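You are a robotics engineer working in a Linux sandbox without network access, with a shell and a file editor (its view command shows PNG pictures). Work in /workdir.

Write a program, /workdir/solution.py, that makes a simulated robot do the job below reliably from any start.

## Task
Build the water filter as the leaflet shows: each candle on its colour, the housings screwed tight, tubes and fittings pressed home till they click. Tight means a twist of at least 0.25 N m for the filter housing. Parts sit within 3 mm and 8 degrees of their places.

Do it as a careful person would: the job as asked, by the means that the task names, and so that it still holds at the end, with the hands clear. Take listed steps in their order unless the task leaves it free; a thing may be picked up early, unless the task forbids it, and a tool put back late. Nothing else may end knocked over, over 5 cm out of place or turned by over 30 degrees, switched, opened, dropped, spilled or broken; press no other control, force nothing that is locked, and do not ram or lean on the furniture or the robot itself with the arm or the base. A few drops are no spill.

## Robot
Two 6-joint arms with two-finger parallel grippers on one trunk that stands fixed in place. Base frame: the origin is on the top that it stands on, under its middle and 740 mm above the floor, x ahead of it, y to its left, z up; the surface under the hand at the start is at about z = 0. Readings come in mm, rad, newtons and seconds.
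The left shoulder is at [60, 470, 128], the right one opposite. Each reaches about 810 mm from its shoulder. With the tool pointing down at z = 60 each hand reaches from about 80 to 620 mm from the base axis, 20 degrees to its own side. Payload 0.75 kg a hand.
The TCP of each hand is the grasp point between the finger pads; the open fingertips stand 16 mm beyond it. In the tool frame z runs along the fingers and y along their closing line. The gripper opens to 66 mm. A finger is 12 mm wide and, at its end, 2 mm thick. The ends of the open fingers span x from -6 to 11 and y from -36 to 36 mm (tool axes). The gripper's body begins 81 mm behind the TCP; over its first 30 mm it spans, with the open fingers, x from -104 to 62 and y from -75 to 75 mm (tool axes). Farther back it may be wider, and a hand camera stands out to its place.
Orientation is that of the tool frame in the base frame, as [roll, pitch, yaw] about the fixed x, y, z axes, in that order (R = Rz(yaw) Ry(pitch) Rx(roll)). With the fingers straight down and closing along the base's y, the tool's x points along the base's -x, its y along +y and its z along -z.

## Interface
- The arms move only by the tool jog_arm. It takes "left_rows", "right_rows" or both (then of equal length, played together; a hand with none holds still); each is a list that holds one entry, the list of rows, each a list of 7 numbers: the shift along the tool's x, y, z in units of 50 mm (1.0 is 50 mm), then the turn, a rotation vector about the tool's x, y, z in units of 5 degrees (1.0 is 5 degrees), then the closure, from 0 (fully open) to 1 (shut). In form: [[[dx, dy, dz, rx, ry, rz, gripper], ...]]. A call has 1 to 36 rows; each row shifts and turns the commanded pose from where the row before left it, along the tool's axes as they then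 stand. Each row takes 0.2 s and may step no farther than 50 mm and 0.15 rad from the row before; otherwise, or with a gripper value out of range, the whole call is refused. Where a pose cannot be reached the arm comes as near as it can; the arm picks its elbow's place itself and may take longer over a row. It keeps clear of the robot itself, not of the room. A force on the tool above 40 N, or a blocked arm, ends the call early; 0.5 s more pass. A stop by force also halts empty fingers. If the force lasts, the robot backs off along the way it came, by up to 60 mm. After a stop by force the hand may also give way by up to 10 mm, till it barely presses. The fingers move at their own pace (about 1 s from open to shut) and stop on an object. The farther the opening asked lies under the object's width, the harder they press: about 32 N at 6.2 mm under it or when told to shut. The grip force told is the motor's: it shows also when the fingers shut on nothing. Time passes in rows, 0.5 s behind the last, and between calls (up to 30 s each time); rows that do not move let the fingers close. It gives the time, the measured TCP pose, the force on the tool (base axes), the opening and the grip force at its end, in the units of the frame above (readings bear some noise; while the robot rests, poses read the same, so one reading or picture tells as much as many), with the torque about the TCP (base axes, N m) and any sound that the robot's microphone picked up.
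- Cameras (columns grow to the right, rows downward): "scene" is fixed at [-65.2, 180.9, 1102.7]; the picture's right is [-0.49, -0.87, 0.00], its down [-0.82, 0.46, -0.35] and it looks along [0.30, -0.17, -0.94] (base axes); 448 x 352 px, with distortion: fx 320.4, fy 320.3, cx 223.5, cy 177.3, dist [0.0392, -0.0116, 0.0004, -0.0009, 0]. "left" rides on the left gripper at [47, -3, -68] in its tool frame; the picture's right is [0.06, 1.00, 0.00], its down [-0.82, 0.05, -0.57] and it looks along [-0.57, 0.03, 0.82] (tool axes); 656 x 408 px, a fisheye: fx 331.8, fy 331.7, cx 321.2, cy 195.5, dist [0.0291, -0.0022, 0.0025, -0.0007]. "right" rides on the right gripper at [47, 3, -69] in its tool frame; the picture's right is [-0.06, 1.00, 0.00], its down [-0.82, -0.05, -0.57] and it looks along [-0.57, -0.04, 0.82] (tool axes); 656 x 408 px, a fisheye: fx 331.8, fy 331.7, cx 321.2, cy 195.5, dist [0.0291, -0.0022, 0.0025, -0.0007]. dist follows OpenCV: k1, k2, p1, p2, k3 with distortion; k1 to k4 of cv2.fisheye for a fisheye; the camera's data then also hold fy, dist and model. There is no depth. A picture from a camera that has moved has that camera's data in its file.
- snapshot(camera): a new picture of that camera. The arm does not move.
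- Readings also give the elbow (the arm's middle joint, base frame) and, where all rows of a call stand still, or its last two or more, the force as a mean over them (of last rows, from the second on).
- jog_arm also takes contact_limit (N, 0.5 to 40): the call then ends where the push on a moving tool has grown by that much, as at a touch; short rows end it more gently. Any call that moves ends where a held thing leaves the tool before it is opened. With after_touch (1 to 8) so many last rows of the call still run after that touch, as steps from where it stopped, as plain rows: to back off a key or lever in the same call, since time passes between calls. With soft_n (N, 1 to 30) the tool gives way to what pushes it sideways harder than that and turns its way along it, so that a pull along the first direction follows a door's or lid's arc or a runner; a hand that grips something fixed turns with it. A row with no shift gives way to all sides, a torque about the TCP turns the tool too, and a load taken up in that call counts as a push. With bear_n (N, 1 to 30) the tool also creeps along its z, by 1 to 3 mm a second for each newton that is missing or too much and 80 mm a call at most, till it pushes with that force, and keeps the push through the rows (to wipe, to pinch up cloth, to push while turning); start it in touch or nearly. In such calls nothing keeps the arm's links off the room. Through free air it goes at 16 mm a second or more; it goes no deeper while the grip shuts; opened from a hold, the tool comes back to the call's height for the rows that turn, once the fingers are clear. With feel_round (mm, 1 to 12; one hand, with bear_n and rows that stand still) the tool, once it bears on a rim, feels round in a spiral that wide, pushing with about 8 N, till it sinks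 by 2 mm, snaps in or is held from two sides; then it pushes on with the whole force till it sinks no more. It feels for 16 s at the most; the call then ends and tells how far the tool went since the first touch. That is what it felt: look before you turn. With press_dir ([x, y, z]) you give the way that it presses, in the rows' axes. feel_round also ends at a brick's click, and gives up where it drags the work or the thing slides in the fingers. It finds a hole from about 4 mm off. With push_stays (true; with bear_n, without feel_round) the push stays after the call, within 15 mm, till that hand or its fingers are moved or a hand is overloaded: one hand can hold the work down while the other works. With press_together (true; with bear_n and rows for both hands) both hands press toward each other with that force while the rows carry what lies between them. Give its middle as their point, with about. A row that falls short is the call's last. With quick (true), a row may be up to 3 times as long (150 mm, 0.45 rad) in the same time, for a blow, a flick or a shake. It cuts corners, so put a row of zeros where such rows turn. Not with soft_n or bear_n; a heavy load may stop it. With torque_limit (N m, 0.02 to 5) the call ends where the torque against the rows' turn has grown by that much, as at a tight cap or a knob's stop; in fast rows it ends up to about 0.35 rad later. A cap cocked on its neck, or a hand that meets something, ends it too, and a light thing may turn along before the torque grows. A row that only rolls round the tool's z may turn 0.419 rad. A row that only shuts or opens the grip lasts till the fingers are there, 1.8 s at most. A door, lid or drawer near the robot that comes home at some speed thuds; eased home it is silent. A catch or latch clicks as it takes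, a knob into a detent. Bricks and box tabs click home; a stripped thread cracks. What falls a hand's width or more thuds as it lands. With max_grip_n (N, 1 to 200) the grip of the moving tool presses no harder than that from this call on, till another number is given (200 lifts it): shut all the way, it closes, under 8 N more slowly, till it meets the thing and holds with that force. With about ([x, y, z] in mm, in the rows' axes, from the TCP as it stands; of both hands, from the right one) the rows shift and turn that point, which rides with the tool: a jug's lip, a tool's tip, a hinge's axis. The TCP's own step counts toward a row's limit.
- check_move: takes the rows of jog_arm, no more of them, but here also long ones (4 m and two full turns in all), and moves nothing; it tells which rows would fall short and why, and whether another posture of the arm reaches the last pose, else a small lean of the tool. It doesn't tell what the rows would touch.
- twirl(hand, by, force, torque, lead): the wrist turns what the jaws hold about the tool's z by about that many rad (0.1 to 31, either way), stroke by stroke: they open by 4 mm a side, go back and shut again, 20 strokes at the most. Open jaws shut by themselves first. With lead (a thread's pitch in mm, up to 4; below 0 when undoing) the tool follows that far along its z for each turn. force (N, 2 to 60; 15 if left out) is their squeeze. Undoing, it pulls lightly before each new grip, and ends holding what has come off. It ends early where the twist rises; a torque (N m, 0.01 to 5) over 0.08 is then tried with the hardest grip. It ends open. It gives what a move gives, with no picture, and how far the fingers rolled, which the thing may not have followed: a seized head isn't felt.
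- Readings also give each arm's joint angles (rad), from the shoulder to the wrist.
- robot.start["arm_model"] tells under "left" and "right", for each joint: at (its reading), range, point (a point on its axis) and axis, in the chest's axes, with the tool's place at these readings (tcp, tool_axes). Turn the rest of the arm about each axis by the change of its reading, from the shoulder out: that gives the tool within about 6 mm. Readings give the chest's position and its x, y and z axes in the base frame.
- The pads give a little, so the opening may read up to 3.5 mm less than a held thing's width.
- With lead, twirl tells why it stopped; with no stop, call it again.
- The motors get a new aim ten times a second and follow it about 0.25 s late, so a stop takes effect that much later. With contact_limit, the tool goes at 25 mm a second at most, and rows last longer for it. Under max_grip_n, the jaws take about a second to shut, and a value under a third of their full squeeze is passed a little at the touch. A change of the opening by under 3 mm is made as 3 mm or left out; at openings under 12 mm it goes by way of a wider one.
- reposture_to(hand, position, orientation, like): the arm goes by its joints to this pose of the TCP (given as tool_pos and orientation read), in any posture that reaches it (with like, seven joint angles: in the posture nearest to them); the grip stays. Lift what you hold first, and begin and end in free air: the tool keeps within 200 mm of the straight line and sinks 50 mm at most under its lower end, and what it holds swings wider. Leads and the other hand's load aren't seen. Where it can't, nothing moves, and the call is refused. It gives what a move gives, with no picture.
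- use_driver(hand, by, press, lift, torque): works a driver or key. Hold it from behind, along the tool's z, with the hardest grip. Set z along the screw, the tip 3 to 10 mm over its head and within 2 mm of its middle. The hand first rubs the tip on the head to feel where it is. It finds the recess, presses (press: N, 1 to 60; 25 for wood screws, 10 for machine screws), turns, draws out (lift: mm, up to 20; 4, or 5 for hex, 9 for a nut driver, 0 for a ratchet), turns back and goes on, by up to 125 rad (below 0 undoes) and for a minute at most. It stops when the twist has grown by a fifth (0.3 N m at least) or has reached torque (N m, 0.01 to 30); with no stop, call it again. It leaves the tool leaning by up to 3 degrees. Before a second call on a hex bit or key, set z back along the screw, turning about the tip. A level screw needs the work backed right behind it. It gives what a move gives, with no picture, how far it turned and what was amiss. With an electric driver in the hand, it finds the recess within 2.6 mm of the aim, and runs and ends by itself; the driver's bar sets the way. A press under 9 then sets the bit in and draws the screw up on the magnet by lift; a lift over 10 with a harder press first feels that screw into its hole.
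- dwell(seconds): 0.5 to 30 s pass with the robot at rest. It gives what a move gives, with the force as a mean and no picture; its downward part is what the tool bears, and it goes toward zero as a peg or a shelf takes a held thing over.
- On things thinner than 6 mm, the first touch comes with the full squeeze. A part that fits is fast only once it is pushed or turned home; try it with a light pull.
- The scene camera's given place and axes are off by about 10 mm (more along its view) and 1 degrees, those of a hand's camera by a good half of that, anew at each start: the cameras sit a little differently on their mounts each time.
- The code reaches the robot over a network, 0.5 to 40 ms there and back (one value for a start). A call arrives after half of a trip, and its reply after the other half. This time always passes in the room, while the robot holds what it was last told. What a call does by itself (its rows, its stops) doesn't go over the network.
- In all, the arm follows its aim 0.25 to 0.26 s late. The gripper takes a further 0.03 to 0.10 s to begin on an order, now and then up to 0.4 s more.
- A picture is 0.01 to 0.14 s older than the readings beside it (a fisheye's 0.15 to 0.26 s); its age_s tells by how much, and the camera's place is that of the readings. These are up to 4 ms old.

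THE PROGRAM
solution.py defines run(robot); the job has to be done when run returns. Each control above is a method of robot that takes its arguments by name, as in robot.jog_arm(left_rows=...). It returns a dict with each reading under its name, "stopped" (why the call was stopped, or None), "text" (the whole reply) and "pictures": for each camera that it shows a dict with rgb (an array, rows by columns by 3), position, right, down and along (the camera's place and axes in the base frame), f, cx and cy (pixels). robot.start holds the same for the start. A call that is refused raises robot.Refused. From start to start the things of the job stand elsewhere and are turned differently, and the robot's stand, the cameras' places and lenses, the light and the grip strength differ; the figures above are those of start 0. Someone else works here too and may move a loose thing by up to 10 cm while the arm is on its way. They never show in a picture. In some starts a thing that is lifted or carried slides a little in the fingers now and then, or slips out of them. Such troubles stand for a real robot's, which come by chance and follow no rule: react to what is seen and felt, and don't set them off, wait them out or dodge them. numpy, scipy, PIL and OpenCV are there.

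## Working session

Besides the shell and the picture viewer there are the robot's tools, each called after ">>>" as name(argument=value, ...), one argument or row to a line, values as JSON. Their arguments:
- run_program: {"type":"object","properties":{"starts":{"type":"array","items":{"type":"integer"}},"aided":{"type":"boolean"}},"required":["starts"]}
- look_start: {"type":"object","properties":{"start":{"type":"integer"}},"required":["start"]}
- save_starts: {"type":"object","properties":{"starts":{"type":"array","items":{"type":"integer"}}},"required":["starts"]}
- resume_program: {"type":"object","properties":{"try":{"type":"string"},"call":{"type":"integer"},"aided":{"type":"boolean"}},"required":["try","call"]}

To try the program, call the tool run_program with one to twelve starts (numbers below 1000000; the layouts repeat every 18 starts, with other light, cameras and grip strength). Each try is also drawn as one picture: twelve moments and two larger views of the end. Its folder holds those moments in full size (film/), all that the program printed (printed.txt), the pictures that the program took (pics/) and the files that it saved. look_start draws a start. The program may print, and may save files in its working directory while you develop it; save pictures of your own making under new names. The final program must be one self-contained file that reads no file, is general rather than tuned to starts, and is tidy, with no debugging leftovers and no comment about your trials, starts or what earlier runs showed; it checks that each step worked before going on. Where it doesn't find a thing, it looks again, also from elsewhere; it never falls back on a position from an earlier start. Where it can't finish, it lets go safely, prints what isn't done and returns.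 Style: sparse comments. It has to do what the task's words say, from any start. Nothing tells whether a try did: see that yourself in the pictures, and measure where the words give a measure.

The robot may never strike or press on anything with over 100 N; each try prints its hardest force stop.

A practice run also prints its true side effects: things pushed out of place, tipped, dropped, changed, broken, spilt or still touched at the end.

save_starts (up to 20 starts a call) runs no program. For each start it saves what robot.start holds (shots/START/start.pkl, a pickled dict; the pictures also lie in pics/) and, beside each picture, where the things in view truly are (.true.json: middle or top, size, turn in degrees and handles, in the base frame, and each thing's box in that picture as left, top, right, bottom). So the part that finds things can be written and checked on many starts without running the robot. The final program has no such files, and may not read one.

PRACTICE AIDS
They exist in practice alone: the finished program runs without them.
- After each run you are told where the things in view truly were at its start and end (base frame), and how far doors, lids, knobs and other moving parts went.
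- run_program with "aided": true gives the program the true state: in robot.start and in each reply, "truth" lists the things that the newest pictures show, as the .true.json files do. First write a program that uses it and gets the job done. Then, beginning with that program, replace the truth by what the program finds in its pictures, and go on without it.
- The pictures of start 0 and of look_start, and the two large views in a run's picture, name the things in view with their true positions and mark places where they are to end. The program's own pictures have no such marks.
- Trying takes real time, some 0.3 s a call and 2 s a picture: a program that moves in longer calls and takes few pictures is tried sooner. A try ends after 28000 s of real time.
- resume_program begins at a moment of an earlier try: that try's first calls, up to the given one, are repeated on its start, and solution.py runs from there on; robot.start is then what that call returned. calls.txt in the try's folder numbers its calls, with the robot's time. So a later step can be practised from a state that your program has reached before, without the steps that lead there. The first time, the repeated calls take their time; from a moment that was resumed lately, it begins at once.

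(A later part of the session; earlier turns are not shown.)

```bash
cd /workdir && ls && wc src/*.py && cat ed.py && cat build.py
```

```text
F.pkl
G.pkl
a.txt
b.txt
ba.py
base.py
bed.py
bias.py
build.py
cl.py
clean_033.py
col.py
crop.py
det.py
dev.py
dry.py
ds.py
e1.py
e2.py
e3.py
e4.py
e5.py
e6.py
e7.py
e8.py
e9.py
ed.py
ent.py
ev.py
ev029.pkl
exp.py
exp2.py
exp_drop.py
exp_mech.py
exp_spout.py
fallen.py
fin.py
fr.pkl
fr.py
fr2.py
fr3.py
fr4.py
geo.py
gf.py
gf2.py
gf3.py
gf4.py
gm.py
hd.py
hobs.pkl
hs.py
idx.pkl
idx.py
lg.py
mont.py
moved.py
nd.py
nd2.py
noway1.pkl
noway2.pkl
nw.py
o1.txt
o2.txt
off.py
pics
plot.py
poses.pkl
poses2.pkl
ra.py
ra2.py
ra3.py
rg.py
rl.py
rn.py
rs.py
rt.py
runs
sec.py
sh.py
shape.py
shots
smoke.py
sol.py
sol_old.py
solution.py
sp.py
sp2.py
sp3.py
sp4.py
sp5.py
spouts.pkl
sq.py
src
src_025
src_027
src_028
src_029
src_030
src_031
src_032
src_033
src_034
src_035
src_038
start0
sy.py
t1.py
t10.py
t11.py
t12.py
t13.py
t14.py
t15.py
t16.py
t17.py
t18.py
t19.py
t2.py
t20.py
t21.py
t3.py
t4.py
t5.py
t6.py
t7.py
t8.py
t9.py
tb.py
tr.py
v
vis.py
   401   2298  16705 src/a_vision.py
   253   1813  13491 src/b_kit.py
   215   1264  10462 src/c_arm.py
    94    560   4469 src/d_calib.py
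   403   3102  23172 src/e_room.py
   871   5826  47328 src/f_job.py
  2237  14863 115627 total
A,B,C,D,R,F=['/workdir/src/'+n for n in ('a_vision.py','b_kit.py','c_arm.py','d_calib.py','e_room.py','f_job.py')]
def sub(f,a,b):
    s=open(f).read(); assert s.count(a)==1,(f,s.count(a),a); open(f,'w').write(s.replace(a,b))
def between(f,a,z,b):
    s=open(f).read(); assert s.count(a)==1,(f,s.count(a),a); i=s.index(a); j=s.index(z,i+len(a)) if z else len(s); open(f,'w').write(s[:i]+b+s[j:])
import sys,glob,base64
s=''.join(open(f).read() for f in sorted(glob.glob('/workdir/src/*.py')))
clean=''.join(l for l in s.splitlines(True) if not l.strip().startswith('log(') and not l.rstrip().endswith('#dev'))
open('/workdir/sol.py','w').write(s+'\ndef log(*a): pass\ndef nt(*a): pass\ndef dg(*a): pass\ndef noway(*a): pass\nimport sys\n')
if len(sys.argv)==1: s=clean
if len(sys.argv)>1:
    s+=open('/workdir/dev.py').read()
    for f in sys.argv[1:]:
        s+=open(f).read() if f.endswith('.py') else 'STATE = %r\n'%base64.b64encode(open(f,'rb').read())
open('/workdir/solution.py','w').write(s)
```

```bash
cd /workdir && cat src/c_arm.py
```

```text
# ---------------------------------------------------------------- the arms

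JOINTS = [0, 1, 3, 4, 5, 6]
OPEN = 66.
PLAY = np.array([4.5, 7.5, 7.3, 2.4, .8, 3.6]) / 1000
STIFFNESS = np.array([320., 320., 320., 55., 55., 55.]) * 1000


def hand_at(p, yaw=0., lean=0., bank=0.):
    """Fingers down; lean swings them ahead about their closing line, bank swings them sideways."""
    return upright(p, yaw) @ turn('x', bank) @ turn('y', -lean) @ DOWN


class Arm:
    def __init__(self, robot, side):
        self.robot, self.side = robot, side
        start = robot.start
        model = start['arm_model'][side]
        self.axes = unit(np.array(model['axis'], float)[JOINTS])
        self.points = np.array(model['point'], float)[JOINTS] + start['chest position']
        self.zero = np.array(model['at'])[JOINTS]
        self.limits = np.array(model['range'])[JOINTS]
        self.home = pose(Rotation.from_matrix(np.array(model['tool_axes']).T).as_matrix(),
                         np.add(model['tcp'], start['chest position']))
        self.offsets, self.base, self.slack = np.zeros(6), np.zeros(3), np.zeros(6)
        self.heard, self.cast, self.elbow_room = '', None, None
        self.read(start)
        self.closure = 1 - min(self.width / OPEN, 1.)
        shot = start['pictures'][side]
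        axes = Rotation.from_matrix(np.array([shot['right'], shot['down'], shot['along']]).T).as_matrix()
        self.mount = inv(self.tool) @ pose(axes, shot['position'])

    def links(self, q):
        T, axes, points = np.eye(4), [], []
        for axis, point, angle in zip(self.axes, self.points, q - self.zero):
            axes.append(T[:3, :3] @ axis)
            points.append(apply(T, point))
            R = rot(axis * angle)
            T = T @ pose(R, point - R @ point)
        return T @ self.home, np.array(axes), np.array(points)

    def chain(self, q):
        T, axes, points = self.links(q)
        return T, np.c_[np.cross(axes, T[:3, 3] - points), axes].T

    def bones(self, q):
        """Both ends of the crook of the upper arm, and points along the forearm."""
        _, axes, points = self.links(q)
        crook = points[1] + .98 * rot(-.2 * axes[1]) @ (points[2] - points[1])
        return np.r_[[crook - 38 * axes[1], crook + 38 * axes[1]], np.linspace(points[2], points[4], 5)]

    def solve(self, T, q):
        for _ in range(40):
            now, J = self.chain(q)
            miss = np.r_[T[:3, 3] - now[:3, 3], 200 * rotvec(T[:3, :3] @ now[:3, :3].T)]
            if np.abs(miss).max() < .005:
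                return q
            J[3:] *= 200
            step = np.linalg.solve(J.T @ J + 4 * np.eye(6), J.T @ miss)
            q = q + step * min(1., .5 / np.abs(step).max())
        return None

    def true_pose(self, q):
        return pose(p=self.base) @ self.chain(q + self.offsets)[0]

    def joints_for(self, T):
        """Joint readings that put the fingers at T, elbow up and wrist unflipped; None if there are none."""
        T = pose(p=-self.base) @ T
        wrist = T[:3, 3] - 200 * T[:3, 2] - self.points[1]
        heading = np.arctan2(wrist[1], wrist[0])
        sign = self.axes[0, 2]
        twist = (heading - np.arctan2(-T[0, 1], T[1, 1]) + np.pi) % (2 * np.pi) - np.pi
        q = self.solve(T, np.array([sign * heading, 0, 1.6, 0, 1.4, sign * twist]))
        if q is None:
            return None
        q = q - self.offsets
        inside = (q > self.limits[:, 0] + .04).all() and (q < self.limits[:, 1] - .04).all()
        return q if inside and q[2] > .4 and q[4] > .3 and abs(q[3]) < 1.45 and self.elbow_room(q) > -7 else None

    def read(self, reply):
        self.reply = reply
        told = pose(Rotation.from_euler('xyz', reply[self.side + '_orientation']).as_matrix(), reply[self.side + '_tool_pos'])
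        coarse = np.array(reply[self.side + '_joint angles'])[JOINTS]
        q = self.solve(told, coarse)
        self.q = coarse if q is None or np.abs(q - coarse).max() > .01 else q
        self.width = reply[self.side + '_gripper_width']
        self.force, self.torque = np.array(reply[self.side + '_force']), np.array(reply[self.side + '_torque'])
        self.heard += reply.get('heard') or ''

    @property
    def tool(self):
        return self.true_pose(self.q)

    def jog(self, rows, **options):
        for k in range(0, len(rows), 36):
            self.read(self.robot.jog_arm(**{self.side + '_rows': [rows[k:k + 36]]}, **options))
            if self.reply['stopped']:
                break
        return self.reply

    def still(self, n):
        return [[0., 0., 0., 0., 0., 0., self.closure]] * n

    def rows(self, A, B, stride):
        way, spin = B[:3, 3] - A[:3, 3], rotvec(A[:3, :3].T @ B[:3, :3])
        n = max(1, int(np.ceil(max(np.linalg.norm(way) / stride, np.linalg.norm(spin) / .14))))
        return [[*map(float, (A[:3, :3] @ rot(spin * k / n)).T @ way / n / 50), *map(float, np.degrees(spin) / n / 5), self.closure]
                for k in range(n)]

    def drive(self, goals, stride, wait=0, **options):
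        """Runs through joint goals in straight lines, taking up the play that friction leaves in each joint."""
        before, aim = self.q, self.chain(self.q + self.slack)[0]
        q, slack, rows = self.q, self.slack, []
        for goal in goals:
            (A, _), (B, J) = self.chain(q), self.chain(goal)
            ending = np.linalg.lstsq(J, np.r_[B[:3, 3] - A[:3, 3], rotvec(B[:3, :3] @ A[:3, :3].T)], rcond=None)[0]
            moves = np.abs(ending) > 4e-4
            slack = np.where(moves, np.sign(ending) * np.maximum(PLAY, np.sign(ending) * slack), slack)
            target = self.chain(goal + slack)[0]
            rows += self.rows(aim, target, stride)
            q, aim = goal, target
        self.jog(rows + self.still(wait), **options)
        ran = np.abs(self.q - before) > .002
        left = np.clip(q + slack - self.q, -1.6 * PLAY, 1.6 * PLAY)
        self.slack = np.where(ran & moves, np.sign(ending) * PLAY, left)
        if self.reply['stopped']:
            self.slack = np.zeros(6)
        return self.reply['stopped']

    def move(self, *path, stride=40., wait=0, **options):
        goals = [self.joints_for(T) for T in path]
        if any(goal is None for goal in goals):
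            raise Trouble('a pose is out of reach')
        return self.drive(goals, stride, wait, **options)

    def reach(self, *path, **options):
        if self.move(*path, **options):
            raise Trouble('the %s arm was stopped' % self.side)

    def unbend(self, T):
        """Takes a nearly straight arm to T by its joints; on a straight path its elbow could fold the wrong way."""
        if self.q[2] < .6:
            angles = Rotation.from_matrix(T[:3, :3]).as_euler('xyz')
            with suppress(self.robot.Refused):
                self.read(self.robot.reposture_to(hand=self.side, position=T[:3, 3].tolist(), orientation=angles.tolist(),
                                                  like=np.insert(self.joints_for(T), 2, 0).tolist()))

    def back_off(self, distance):
        """Draws back along the fingers, as far as the arm can."""
        way = (self.tool @ shift(z=-share * distance) for share in (1, .8, .6, .4, .2))
        self.move(next((T for T in way if self.joints_for(T) is not None), self.tool), stride=10)

    def push(self, rows, **options):
        self.jog(self.still(rows), **options)
        self.slack = np.zeros(6)

    def bear(self, force, point):
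        """Winds the soft joints up so that a point of the tool pushes with this force alone."""
        T, J = self.chain(self.q)
        wanted = np.r_[force + self.force, np.cross(T[:3, :3] @ point, force) + 1000 * self.torque]
        self.jog(self.rows(T, self.chain(self.q + J.T @ wanted / STIFFNESS)[0], 3.))
        self.slack = np.zeros(6)

    def may_go(self, T):
        """Whether the robot lets the hand come down to T, which it may refuse beside its own plinth."""
        inward = (self.points[1] - T[:3, 3]) * [1, 1, 0]
        if np.linalg.norm(inward) > 230:
            return True
        T = pose(p=3 * unit(inward) - 2 * UP) @ T
        goals = [self.joints_for(goal) for goal in (shift(z=200 - T[2, 3]) @ T, T @ shift(z=-50), T)]
        if any(q is None for q in goals):
            return False
        poses = [self.chain(q)[0] for q in (*np.linspace(self.q, goals[0], 4), *goals[1:])]
        rows = [[*map(float, to_vec(inv(a) @ b) / spread(50, 5)), .4] for a, b in zip(poses, poses[1:])]
        return 'fall short' not in self.robot.check_move(**{self.side + '_rows': [rows]})['text']

    def settle(self, T, tip=(0, 0, 15), within=.5, height=1., tries=8):
        """Brings a point of the tool to where pose T puts it; small errors are left to the finer wrist joints."""
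        tip = np.asarray(tip, float)
        for k in range(tries):
            now = self.tool
            miss = np.r_[apply(T, tip) - apply(now, tip), rotvec(T[:3, :3] @ now[:3, :3].T)]
            if np.hypot(*miss[:2]) < within and abs(miss[2]) < height and np.linalg.norm(miss[3:]) < .02:
                return True
            J = self.chain(self.q + self.offsets)[1]
            J[:3] += np.cross(J[3:].T, now[:3, :3] @ tip).T
            weight = np.array([1, 1, .6 * within / height, 30, 30, 30])
            J, miss = J * weight[:, None], miss * weight
            best = None
            for used in ([3, 4], [3, 4, 5], [0, 3, 4, 5], [1, 3, 4, 5], [2, 3, 4, 5], [1, 2, 3, 4, 5], [0, 1, 2, 3, 4, 5]):
                step = np.zeros(6)
                step[used] = np.linalg.lstsq(J[:, used], miss, rcond=None)[0]
                cost = np.sum((J @ step - miss) ** 2) + np.sum((J[:, used] * .0008) ** 2)
                if best is None or cost < best[0]:
                    best = cost, step
            if self.drive([self.q + min(.7 if k > 1 else 1, .12 / np.abs(best[1]).max()) * best[1]], 10.):
                return False
        return False

    def grip(self, width, **options):
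        self.closure = float(np.clip(1 - width / OPEN, 0, 1))
        self.jog(self.still(2), **options)
        return self.width

    def look(self, masked=True):
        self.jog(self.still(1))
        reply = self.robot.snapshot(camera=self.side)
        self.heard += reply.get('heard') or ''
        picture = Picture(reply['pictures'][self.side], self.tool, self.mount, self.width, self.cast)
        picture.q = self.q
        if masked:
            picture.mask_fingers()
        return picture
```

```bash
cd /workdir && sed -n 1,440p src/f_job.py
```

```text
# ---------------------------------------------------------------- taking parts

# How a part is held. low: height of the lowest fingertip on it; bite: from the fingertips to the middle of the contact;
# draw: the lift that frees it from its stand; leans: the best one first; spots: where the part's axis may lie in the tool.
Hold = namedtuple('Hold', 'low bite width opening draw yaws leans banks spots squeeze ease', defaults=((0,), ((3.75, 0),), 200, 14))
ROUND = range(-180, 180, 15)
ROLLED = [side + roll for side in (0, 180) for roll in (0, 18, -18, 36, -36)]
HOLDS = {
    'ring': Hold(-.4, 3, 3.6, 17, 10, (0, 15, -15, 30, -30, 180, 165, -165, 150, -150), (0, 8, -8),
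                 spots=((3.75, 26.1), (3.75, -26.1)), squeeze=14, ease=3),
    'candle': Hold(50, 12, 36.5, 56, 10, ROUND, (0, 10, 20, 30, 40)),
    'bung': Hold(10.5, 4, 22.5, 38, 18, ROUND, (0, 15, -15, 25, -25, 35, -35)),
    'housing': Hold(66, 12, 53, 66, 10, ROUND, (0, 8, 16, 24), spots=((1, 0),)),
    'tube': Hold(39, 8, 9, 28, 26, (90, -90), (0, 10, 20, 30, 40), (0, 10, -10, 20, -20)),
    'gauge': Hold(27.5, 7, 39, 56, 26, ROUND, (0, 10, 20, 30, 40)),
    'elbow': Hold(25, 8, 15, 32, 26, (90, -90), (0, 10, 20, 30, 40)),
    'knob': Hold(4, 7, 26, 42, 10, range(-180, 180, 36), (-25, -35, -15, 0, 15, 25, 35), ease=20),
    'spout': Hold(42, 8, 8, 30, 26, (-15, -5, -25), (42, 49), ease=7),
}
PLAY_IN_HAND = {'ring': spread(1, 3), 'tube': spread((1, .5, 1), (1.5, 2, 1.5)), 'spout': spread((3, .4, 3), (1, 4, 1))}
LYING = {
    'candle': [dict(low=low, opening=opening, yaws=ROLLED) for low in (50, 28, 8) for opening in (56, 44)],
    'housing': [dict(low=low, yaws=ROLLED) for low in (66, 45, 24)],
    'bung': [dict(opening=opening, yaws=ROLLED) for opening in (38, 30)],
    'knob': [dict(opening=opening, yaws=ROLLED) for opening in (42, 34)],
    'gauge': [dict(opening=opening, yaws=ROLLED) for opening in (56, 47)],
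    'tube': [dict(low=24, bite=3, width=58.5, opening=66), dict(low=24, bite=3, spots=((3.75, 25), (3.75, -25)), ease=9)],
    'elbow': [dict(low=26, bite=5, width=30, opening=opening, spots=((3.75, -7 * side),), yaws=(90 - 90 * side,))
              for side in (1, -1) for opening in (48, 38)],
    'spout': [dict(opening=opening, yaws=ROLLED, leans=sign * np.array([52, 45, 60, 75, 90, 105, 120]), ease=14)
              for sign in (1, -1) for opening in (30, 21)],
}

# How a part goes in. level: its foot when seated; entry: how far above that it meets its socket; top: where fingertips can
# press it; turns: those at which it fits; sure: how far it has to sink to be in; aside: from where its socket shows well;
# free: how far above its seat it is let go.
Socket = namedtuple('Socket', 'level entry top clicks turns sure aside free', defaults=(None, False, ROUND, 4.5, (0, 0), 0))
SOCKETS = {
    'ring': Socket(30.8, 14, free=17),
    'candle': Socket(DISC, 12, (0, 11, 75)),
    'bung': Socket(109.8, 9, (0, 0, 18), sure=2),
    'housing': Socket(34, 94, aside=(-45, 0)),
    'tube': Socket(29, 19, (0, 0, 53.5), True, (0, 180)),
    'gauge': Socket(29, 19, (0, 0, 43), True, (0,)),
    'elbow': Socket(29, 19, (0, 0, 41), True, (0,), aside=(20, 6)),
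    'knob': Socket(35.5, 11, (0, 0, 19), True),
    'spout': Socket(29, 19, None, True, (0,), aside=(7, -24)),
}
ASKEW = {'gauge': ROUND, 'elbow': (45, -45, 135, -135), 'spout': range(-195, -20, 15)}
PITCH, TURNS, TIGHT = 3., 3., .6

# The leaflet: each part with its place on the head.
STEPS = [(name, shift(x, y, SOCKETS[name.split()[-1]].level) @ turn('z', 180 * (name == 'spout'))) for name, x, y in [
    *((colour + ' candle' if sort == 'candle' else sort, 0, y)
      for sort in ('ring', 'candle', 'bung', 'housing') for colour, y in BOSSES.items()),
    ('tube', NEAR_ROW, -45), ('tube', NEAR_ROW, 45), ('gauge', NEAR_ROW, 120), ('elbow', 0, 147.9),
    ('spout', 0, -147.9), ('knob', NEAR_ROW, -120)]]


Way = namedtuple('Way', 'effort hold G place')


def faces_right(part, off):
    """Whether a part is turned as the leaflet shows; the dial of a gauge is read only while it stands."""
    turns, unread = SOCKETS[part.sort].turns, part.sort == 'gauge' and part.model is not None
    return turns is ROUND or not unread and any(abs(yaw_of(turn('z', yaw) @ off)) < 6 for yaw in turns)


def seats(part, place):
    """The turns in which a part may enter its socket. A fallen fitting can be stood there askew, to be turned afterwards."""
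    turns = [turn('z', yaw) for yaw in (*SOCKETS[part.sort].turns, *(ASKEW.get(part.sort, ()) if part.fallen else ()))]
    return [(0 if faces_right(part, T) else 20 + abs(yaw_of(T)) / 4, place @ T) for T in turns]


def heading_to(arm, point):
    return np.degrees(np.arctan2(*(point - arm.points[1])[1::-1]))


def grasp_pose(hold, yaw, lean, bank, spot):
    slant = np.radians(min(abs(lean), 90))
    height = hold.low + hold.bite * np.cos(slant) + 5 * np.sin(slant)
    return turn('z', yaw) @ hand_at([0, -spot[1], height], 0, lean, bank) @ shift(-spot[0], 0, hold.bite - 15)


def holds_for(part):
    hold = HOLDS[part.sort]
    if part.sort == 'ring' and part.fallen:
        return [hold._replace(yaws=ROUND, leans=(0, 12, -12), banks=(0, 15, -15, 35, -35), opening=13, ease=6)]
    if part.sort == 'spout' and part.fallen and tilt_of(part.T) < 20:
        return [hold._replace(yaws=range(-30, 211, 15))]
    if not part.fallen or tilt_of(part.T) < 20:
        return [hold]
    leans = (0, *(sign * lean for sign in (1, -1) for lean in (10, 20, 30, 35, 40, 45, 50, 60, 75, 90, 105, 120, 130, 140)))
    level = hold._replace(yaws=(0, 180), leans=leans, banks=(0,))
    holds = [level._replace(**change) for change in LYING[part.sort]]
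    if tilt_of(part.T) > 160:
        low = min(hold.low, FALLEN[part.name].middle - 5)
        return [holds[0]._replace(yaws=range(-180, 180, 18), leans=(*leans, 160, -160, 180), low=low)]
    return holds + [hold] if tilt_of(part.T) < 45 else holds


def grasps(part, hold):
    """The tool's poses on a part, each with a penalty for its slant and for how much the ground shortens its bite."""
    for bank, lean, spot, yaw in product(hold.banks, hold.leans, hold.spots, hold.yaws):
        G, short = grasp_pose(hold, yaw, lean, bank, spot), 0.
        A = part.T @ G
        if A[2, 2] > -.55:
            continue
        if part.fallen:
            tips = apply(A, list(product((-1.2, 8.7), (-hold.width / 2, hold.width / 2), [15])))
            short = max(part.lowest(part.T) + .3 - tips[:, 2].min(), 0) / -A[2, 2]
        if short < hold.bite + 1:
            slant = min(((lean - hold.leans[0]) / hold.ease) ** 2, 15) + (bank / 10) ** 2 + (2 * short / hold.bite) ** 2
            yield G @ shift(z=-short), slant + (30 * A[2, 1] ** 2 + 20 / (hold.opening - hold.width) if part.fallen else 0)


class Job:
    def __init__(self, robot):
        self.robot = robot
        self.right, self.left = Arm(robot, 'right'), Arm(robot, 'left')
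        self.room = Room([self.right, self.left])
        self.loads = {self.right: None, self.left: None}
        self.busy = self.right

    def carry(self, arm):
        """Takes the held part over its socket. The spout stays higher till it is seen, as it can slide far in the fingers."""
        part = self.loads[arm]
        T = shift(z=SOCKETS[part.sort].entry + 18) @ self.room.head @ part.place @ inv(part.hold)
        travel(self.room, arm, raised(arm, T, T[2, 3] + 20) if part.sort == 'spout' else T, part)
        if part.sort == 'spout':
            self.see_hold(arm, arm.look())

    def park(self, arm):
        if self.loads[arm]:
            self.carry(arm)
        else:
            travel(self.room, arm, hand_at([280, np.sign(arm.points[0, 1]) * 400, 260]))

    def use(self, arm):
        if self.busy is not arm:
            self.park(self.busy)
        self.busy = arm

    def prepare(self):
        room, right, left = self.room, self.right, self.left
        left.unbend(hand_at([280, 400, 280]))
        right.unbend(hand_at([280, -400, 280]))
        left.move(hand_at([280, 400, 280]))
        room.head = calibrate(right)
        right.closure, pictures = 0., []
        for spot, yaw, lean in (((160, -200, 235), 85, -12), ((330, -60, 225), 20, 12), ((350, -280, 230), 0, 15),
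                                ((400, -420, 230), 0, 10), ((270, -400, 230), -85, 12), ((175, -343, 220), -90, 23)):
            right.move(hand_at(spot, yaw, lean), wait=1)
            pictures.append(right.look())
        right.move(hand_at([280, -400, 260]))
        room.wall = find_border(pictures[4:], -90, 450, 1000)[0]
        leaflet, length = find_border(pictures[1:4], 0, room.head[0, 3] + 70, LEAFLET + 15)
        room.leaflet = None if leaflet is None else (leaflet, max(LEAFLET - length / 2, length / 2))
        calibrate(left, room.head)
        left.closure = 0.
        for spot, yaw, lean in (((340, 200, 225), -60, 5), ((170, 180, 225), -60, 5)):
            left.move(hand_at(spot, yaw, lean), wait=1)
            pictures.append(left.look())
        left.move(hand_at([280, 400, 260]))
        for picture in pictures:
            room.update(picture)
        room.map_ground(pictures)
        return True

    def plan(self, arm, part, places, to_table=False):
        """The best way to hold a part so that it can go to one of some places, each given with a penalty."""
        room, socket, posts, starts, ways, costs, bound = self.room, SOCKETS[part.sort], self.room.posts(part), [], [], {}, 400
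        for hold in holds_for(part):
            wide, narrow = hand_points(hold.opening), hand_points(min(hold.width + 10, OPEN))
            for G, effort in grasps(part, hold):
                A = part.T @ G
                if to_table or G[2, 2] < -.6:
                    effort += 15 * sum(np.abs(to_vec(inv(A) @ T) / spread(8, 12)).max() < 1 for T in part.tried)
                    stops = [A, A @ shift(z=-50), part.slide @ A, shift(z=hold.draw + 15) @ part.slide @ A]
                    starts.append((effort + cost(room, arm, stops, wide, posts, bound - effort, part.fallen), hold, G, narrow))
        for effort, hold, G, hand in sorted(starts, key=lambda start: start[0]):
            for penalty, place in places:
                B = shift(z=socket.free) @ room.head @ place @ G
                key = (hold.width, *B[:3].round(2).flat)
                if effort + penalty < bound and B[2, 2] < -.6:
                    if key not in costs:
                        stops = [B, B @ shift(z=-40), shift(z=35 if to_table else socket.entry + 18) @ B]
                        costs[key] = cost(room, arm, stops, hand, posts, bound - effort, to_table)
                    ways.append(Way(effort + penalty + costs[key], hold, G, place))
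                    bound = min(bound, ways[-1].effort + 10)
        ways = {id(way.G): way for way in sorted(ways, key=lambda way: -way.effort)}.values()
        for way in sorted(ways, key=lambda way: way.effort)[:15]:
            if way.effort < bound and arm.may_go(part.T @ way.G) and arm.may_go(part.slide @ part.T @ way.G):
                return way
        return Way(np.inf, None, None, None)

    def look_at(self, arm, spot, *how, **more):
        """A picture of a spot, or none if the arm cannot get to see it."""
        arm.closure = 0.
        way = route(self.room, arm, vantage(self.room, arm, spot, *how, **more))
        if way is None:
            return []
        follow(arm, way)
        return [arm.look()]

    def search(self, arm, part):
        """Pictures of where a part or its like was last seen, then of the places round there, then of the whole table."""
        known = [other.T[:2, 3] for other in [part] + self.room.parts
                 if other.sort == part.sort and other.T is not None and not other.fitted]
        last = known[0] if known else self.room.head[:2, 3]
        spots = sorted(product((430, 290, 150), range(-540, 200, 140)), key=lambda spot: np.linalg.norm(spot - last))
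        for spot in [last + step for step in ((0, 0), (-80, 0), (80, 0), (0, 80), (0, -80))] + spots:
            yield from self.look_at(arm, spot, sought=part if part.lost else None)

    def find(self, arm, part):
        for k, picture in enumerate(self.search(arm, part)):
            if part in self.room.update(picture) or part.T is not None and part.moved and self.room.confirm(picture, part):
                return
            log(' not seen', self.robot.n)
            if part.moved and k == 2:
                break
            if k == 4:
                part.T = None
        part.lost = True
        raise Trouble('no %s stands ready' % part.name)

    def find_fallen(self, arm, part, place):
        """Seeks a part in any pose, and makes sure of it from several sides."""
        room, fallen, doubted = self.room, FALLEN[part.name], []
        for picture in self.search(arm, part):
            guesses = [found.T @ shift(z=fallen.middle) for found in room.sight_fallen(picture, part)]
            spots = [spot for spot in guesses if sum(apart(spot, other) < 25 for other in doubted) < 2]
            log(' sought', self.robot.n, len(guesses), [T[:3, 3] for T in spots[:1]])
            if not spots:
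                continue
            pictures = self.look_at(arm, spots[0][:3, 3], 200, sought=part)
            for _ in range(2):
                pictures += self.look_at(arm, spots[0][:3, 3], 180, 25, pictures, part)
            best = room.pin_down([picture] + pictures, part)
            log(' lies', self.robot.n, best.T[:3, 3], tilt_of(best.T), part.lowest(best.T), best.hits, best.tried, nt(self, part, best.T))
            if best.hits > max(.45 * best.tried, 70) and -6 < part.lowest(best.T) < 140:
                room.map_ground([picture] + pictures, fallen.colour)
                part.lies(best.T)
                part.see_turn((pictures + [picture])[0])
                off = inv(room.head @ place) @ part.T
                part.fitted = np.hypot(*off[:2, 3]) < 3.5 and off[2, 3] < 13 and tilt_of(off) < 25 and faces_right(part, off)
                part.place = place @ turn('z', yaw_of(off))
                return
            doubted.append(spots[0])
        raise Trouble('no %s is found' % part.name)

    def see_spout(self, arm, spout):
        """Only from straight above does the hook show which way it points."""
        return any(self.room.confirm(picture, spout) for picture in self.look_at(arm, apply(spout.T, [0, 20, 0]), 330, -15))

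    def spout_stands(self, arm, spout, place):
        """Whether a lost spout stands where it was let go of, where it came from, or in its socket."""
        last = spout.T
        for T in (last, spout.source, self.room.head @ place):
            spout.T = T
            if T is not None and tilt_of(T) < 15 and self.see_spout(arm, spout):
                spout.lies(spout.T)
                return True
        spout.T = last
        return False

    def track(self, arm, part, mm, degrees, needed=True):
        """Sees again where a part is that the hand is about to take."""
        sigma = spread((mm, mm, .5), (.3, .3, degrees if part.sort in ('tube', 'elbow', 'knob') else .01))
        middle = pose(p=part.T[:3, 3])
        if part.fallen:
            sigma, middle = spread((mm, mm, .3), (.3, .3, degrees / 3)), part.middle(part.T)
        model = placed(part.model or part.kind.model, inv(middle) @ part.T)
        picture = arm.look().behind(self.room.screens(part))
        found = refine(picture, model, middle, sigma, (2 * mm + 6, 10, 6, 3, 2), around(mm), .5)
        log(' track', self.robot.n, dg(inv(middle) @ found.T), found.hits, found.tried)
        if found.hits >= max((.25 if part.fallen else .33) * found.tried, 12):
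            part.T = found.T @ inv(middle) @ part.T
            part.see_turn(picture)
        elif needed:
            raise Trouble('the %s is not where it was' % part.name)

    def grasp(self, arm, part, way):
        _, hold, G, place = way
        if G is None:
            raise Trouble('the %s cannot be reached' % part.name)
        log(' plan', arm.side, round(way.effort), 'lean', round(tilt_of(G @ DOWN)), 'from', (part.T @ G)[:3, 2], 'to', (place @ G)[:3, 2], hold.width)
        arm.closure = 1 - hold.opening / OPEN
        part.tried.append(part.T @ G)
        travel(self.room, arm, part.T @ G @ shift(z=-50))
        self.track(arm, part, 7, 8)
        arm.reach(part.T @ G @ shift(z=-28), part.T @ G @ shift(z=-8), stride=12)
        self.track(arm, part, 2, 2, len(part.tried) < 2)
        if not (part.fallen and arm.move(part.T @ G, stride=2.5, contact_limit=25)):
            arm.settle(part.T @ G, within=1.3, height=.7, tries=5)
        pads = shift(3.75, 0, 15 - hold.bite)
        off = to_vec(inv(arm.tool @ pads) @ part.T @ G @ pads)
        log(' at', dg(from_vec(off)), arm.force)
        if np.linalg.norm(off[:3]) > 5:
            raise Trouble('the hand does not get to the %s' % part.name)
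        part.hold, part.width, part.place = pads @ from_vec(off * [1, 0, 1, 0, 1, 0]) @ inv(G @ pads), hold.width, place
        part.fitted, part.moved, part.mishaps, part.source = False, True, 0, part.slide @ part.T
        self.loads[arm], arm.heard = part, ''
        arm.grip(0, max_grip_n=hold.squeeze)
        log(' width', arm.width, arm.reply[arm.side + '_finger_force'])
        self.check_hold(arm)
        if part.slide[:3, 3].any():
            slide, part.slide = part.slide, np.eye(4)
            arm.reach(slide @ arm.tool, stride=7)

    def take(self, arm, part, way):
        self.grasp(arm, part, way)
        arm.reach(shift(z=way.hold.draw + 15) @ arm.tool, stride=8)
        self.check_hold(arm)

    def rests(self, arm, part):
        """Places on the bare table for a part, the better the more upright it is and the easier it is taken from there."""
        room, fitter = self.room, self.right if self.loads[self.right] in (None, part) else self.left
        fitter = arm if part.sort == 'gauge' else fitter
        hand, posts, places = hand_points(min(HOLDS[part.sort].opening + 10, OPEN)), room.posts(part), []

        def efforts(arm, spot, lean):
            poses = [hand_at(spot + 20 * UP, yaw, lean) for yaw in range(0, 360, 36)]
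            return np.minimum([cost(room, arm, [T, T @ shift(z=-50)], hand, posts, 200, True) for T in poses], 200)

        spots = sorted(room.bare_spots(),
                       key=lambda bare: np.sort(efforts(fitter, bare[0], 45))[:4].mean() + min(efforts(arm, bare[0], 25)) - 3 * bare[1])
        for (rank, (spot, _)), tilt in product(enumerate(spots[:1 + part.relays]), FALLEN[part.name].rests):
            slant = 0 if tilt == 180 and part.sort == 'candle' else tilt
            idle = (slant == 180) * (200 if rank < part.relays else 40 * part.relays)
            for (k, effort), face in product(enumerate(efforts(fitter, spot, slant % 180 / 2)), (0, 180) if part.sort in FLAT else ROLLED):
                T = turn('z', 36 * k) @ turn('y', -tilt) @ turn('z', face)
                T = pose(p=spot - [*part.middle(T)[:2, 3], part.lowest(T)]) @ T
                places.append((15 + 5 * rank + slant / 3 + idle + min(effort, 40 + effort / 20), inv(room.head) @ T))
        return sorted(places, key=lambda place: place[0])

    def lay_down(self, arm, part):
        """Puts the held part on the bare table, to take it afresh."""
        room, hand = self.room, hand_points(min(part.width + 12, OPEN))

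        def effort(penalty, place):
            T = room.head @ place @ inv(part.hold)
            return penalty + cost(room, arm, [T, T @ shift(z=-40), shift(z=35) @ T], hand, room.posts(part), low=True)

        for _, place in sorted(self.rests(arm, part), key=lambda rest: effort(*rest))[:8]:
            rest = room.head @ place
            way = route(room, arm, shift(z=35) @ rest @ inv(part.hold), part)
            if way:
                break
        log(' lay', self.robot.n, rest[:3, 3], tilt_of(rest))
        follow(arm, way)
        self.see_hold(arm, arm.look())
        arm.move(shift(z=12) @ rest @ inv(part.hold), rest @ inv(part.hold), stride=4, contact_limit=25)
        self.let_go(arm)
        part.fallen, part.relays, part.tried = True, part.relays + 1, part.tried[:1]
        self.recover(arm)

    def holds(self, arm):
        width = self.loads[arm].width
        return abs(arm.width - width) < min(4, .5 * width)

    def check_hold(self, arm):
        part = self.loads[arm]
        if not self.holds(arm):
            raise Trouble('the %s is not in the fingers' % part.name)
        part.T = arm.tool @ part.hold

    def see_hold(self, arm, picture):
        """Learns how the part lies in the fingers now; tells whether that could be made out."""
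        self.check_hold(arm)
        part, pads = self.loads[arm], shift(4, 0, 7)
        model = placed(part.kind.whole or part.model or part.kind.model, inv(pads) @ part.hold)
        sigma = PLAY_IN_HAND.get(part.sort, spread((1, .3, 1), (.3, 2, .5)))
        slips = [turn('y', sign * angle) for angle in (10, 22, 35, 48) for sign in (1, -1)]
        slips += [shift(x, 0, z) for x, z in ((0, 4), (4, 0), (-4, 0), (0, -4), (0, 9), (4, 5))]
        if part.sort == 'spout':
            slips += [pose(p=-way * part.hold[:3, 2]) @ turn('y', angle) for way in (7, 14, 21, 28) for angle in (0, -10, 10, -20)]
        found = refine(picture, model, arm.tool @ pads, sigma, (16, 10, 6, 3, 2), slips, .75)
        if found.hits < .6 * found.tried:
            slips += [turn(axis, angle) for axis in 'xz' for angle in (12, -12, 25, -25, 40, -40)]
            rolled = refine(picture, model, arm.tool @ pads, spread((3, 1, 3), 6), (24, 16, 10, 6, 3, 2), slips, .75)
            log(' rolled', self.robot.n, dg(inv(arm.tool @ pads) @ rolled.T), rolled.hits, rolled.tried, 'not', found.hits)
            found = rolled if rolled.hits > 1.25 * found.hits else found
        log(' hand', self.robot.n, dg(inv(arm.tool @ pads) @ found.T), found.hits, found.tried)
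        clear = found.hits > .35 * found.tried
        if clear:
            part.hold = inv(arm.tool) @ found.T @ inv(pads) @ part.hold
        part.T = arm.tool @ part.hold
        return clear

    def see_head(self, picture, part):
        """The head as it stands in this picture, which is truer close by than the arm's own reckoning."""
        room = self.room
        picture = picture.behind(room.screens(part) + ([] if part.sort == 'ring' else list(part.posts() + [0, 0, 1, 0, 0])))
        nudges = around(5) + around(12, 8)
        found = refine(picture, room.assembly, room.head, spread((3, 3, 1), (.15, .15, .5)), (14, 8, 5, 3, 2), nudges, .5)
        log(' head', dg(inv(room.head) @ found.T), found.hits, found.tried)
        if found.tried < 30:
            return room.head
        room.head_lost = found.hits < max((.2 if part.mishaps else .35) * found.tried, 15)
        if room.head_lost:
            raise Trouble('the head is not where it was')
        if apart(found.T @ part.place, room.head @ part.place) > 2.5 and found.hits > 50:
            room.move_head(found.T)
        return found.T

    def find_head_again(self, arm):
        room = self.room
        travel(room, arm, vantage(room, arm, apply(room.head, [-30, 100 * (arm is self.left), 0]), 370), self.loads[arm])
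        picture = arm.look()
        nudges = [step @ turn('z', yaw) for k in range(7) for step in around(17 * k, max(6 * k, 1)) for yaw in (0, 8, -8)]
        found = refine(picture, room.assembly, room.head, spread((15, 15, 1), (.2, .2, 6)), (16, 8, 4, 2), nudges, .5)
        log(' head again', self.robot.n, dg(inv(room.head) @ found.T), found.hits, found.tried)
        if found.hits > max(.3 * found.tried, 80):
            room.move_head(found.T)
        room.head_lost = False

    def hover(self, arm, place, height, aside=(0, 0)):
        """Holds the part over its place; returns that place as seen from there."""
        part = self.loads[arm]
        self.check_hold(arm)
        arm.reach(self.room.head @ shift(*aside, height) @ place @ inv(part.hold), stride=10)
        picture = arm.look()
        clear, T = self.see_hold(arm, picture), shift(z=SOCKETS[part.sort].free) @ self.room.head @ place @ inv(part.hold)
        spare = self.room.spare(T, hand_points(arm.width), self.room.posts(part))
        log(' spare', round(spare, 1))
        if not (clear and spare > -6 and arm.joints_for(T) is not None):
            part.lost = True
            raise Trouble('the %s sits badly in the fingers' % part.name)
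        return self.see_head(picture, part) @ place

    def height(self, arm, seat):
        return (inv(seat) @ arm.tool @ self.loads[arm].hold)[2, 3]

    def is_in(self, arm, part, seat, height):
        """Whether the held part has clicked, or else looks to be in its socket below some height."""
        if 'snap' in arm.heard:
            return True
```

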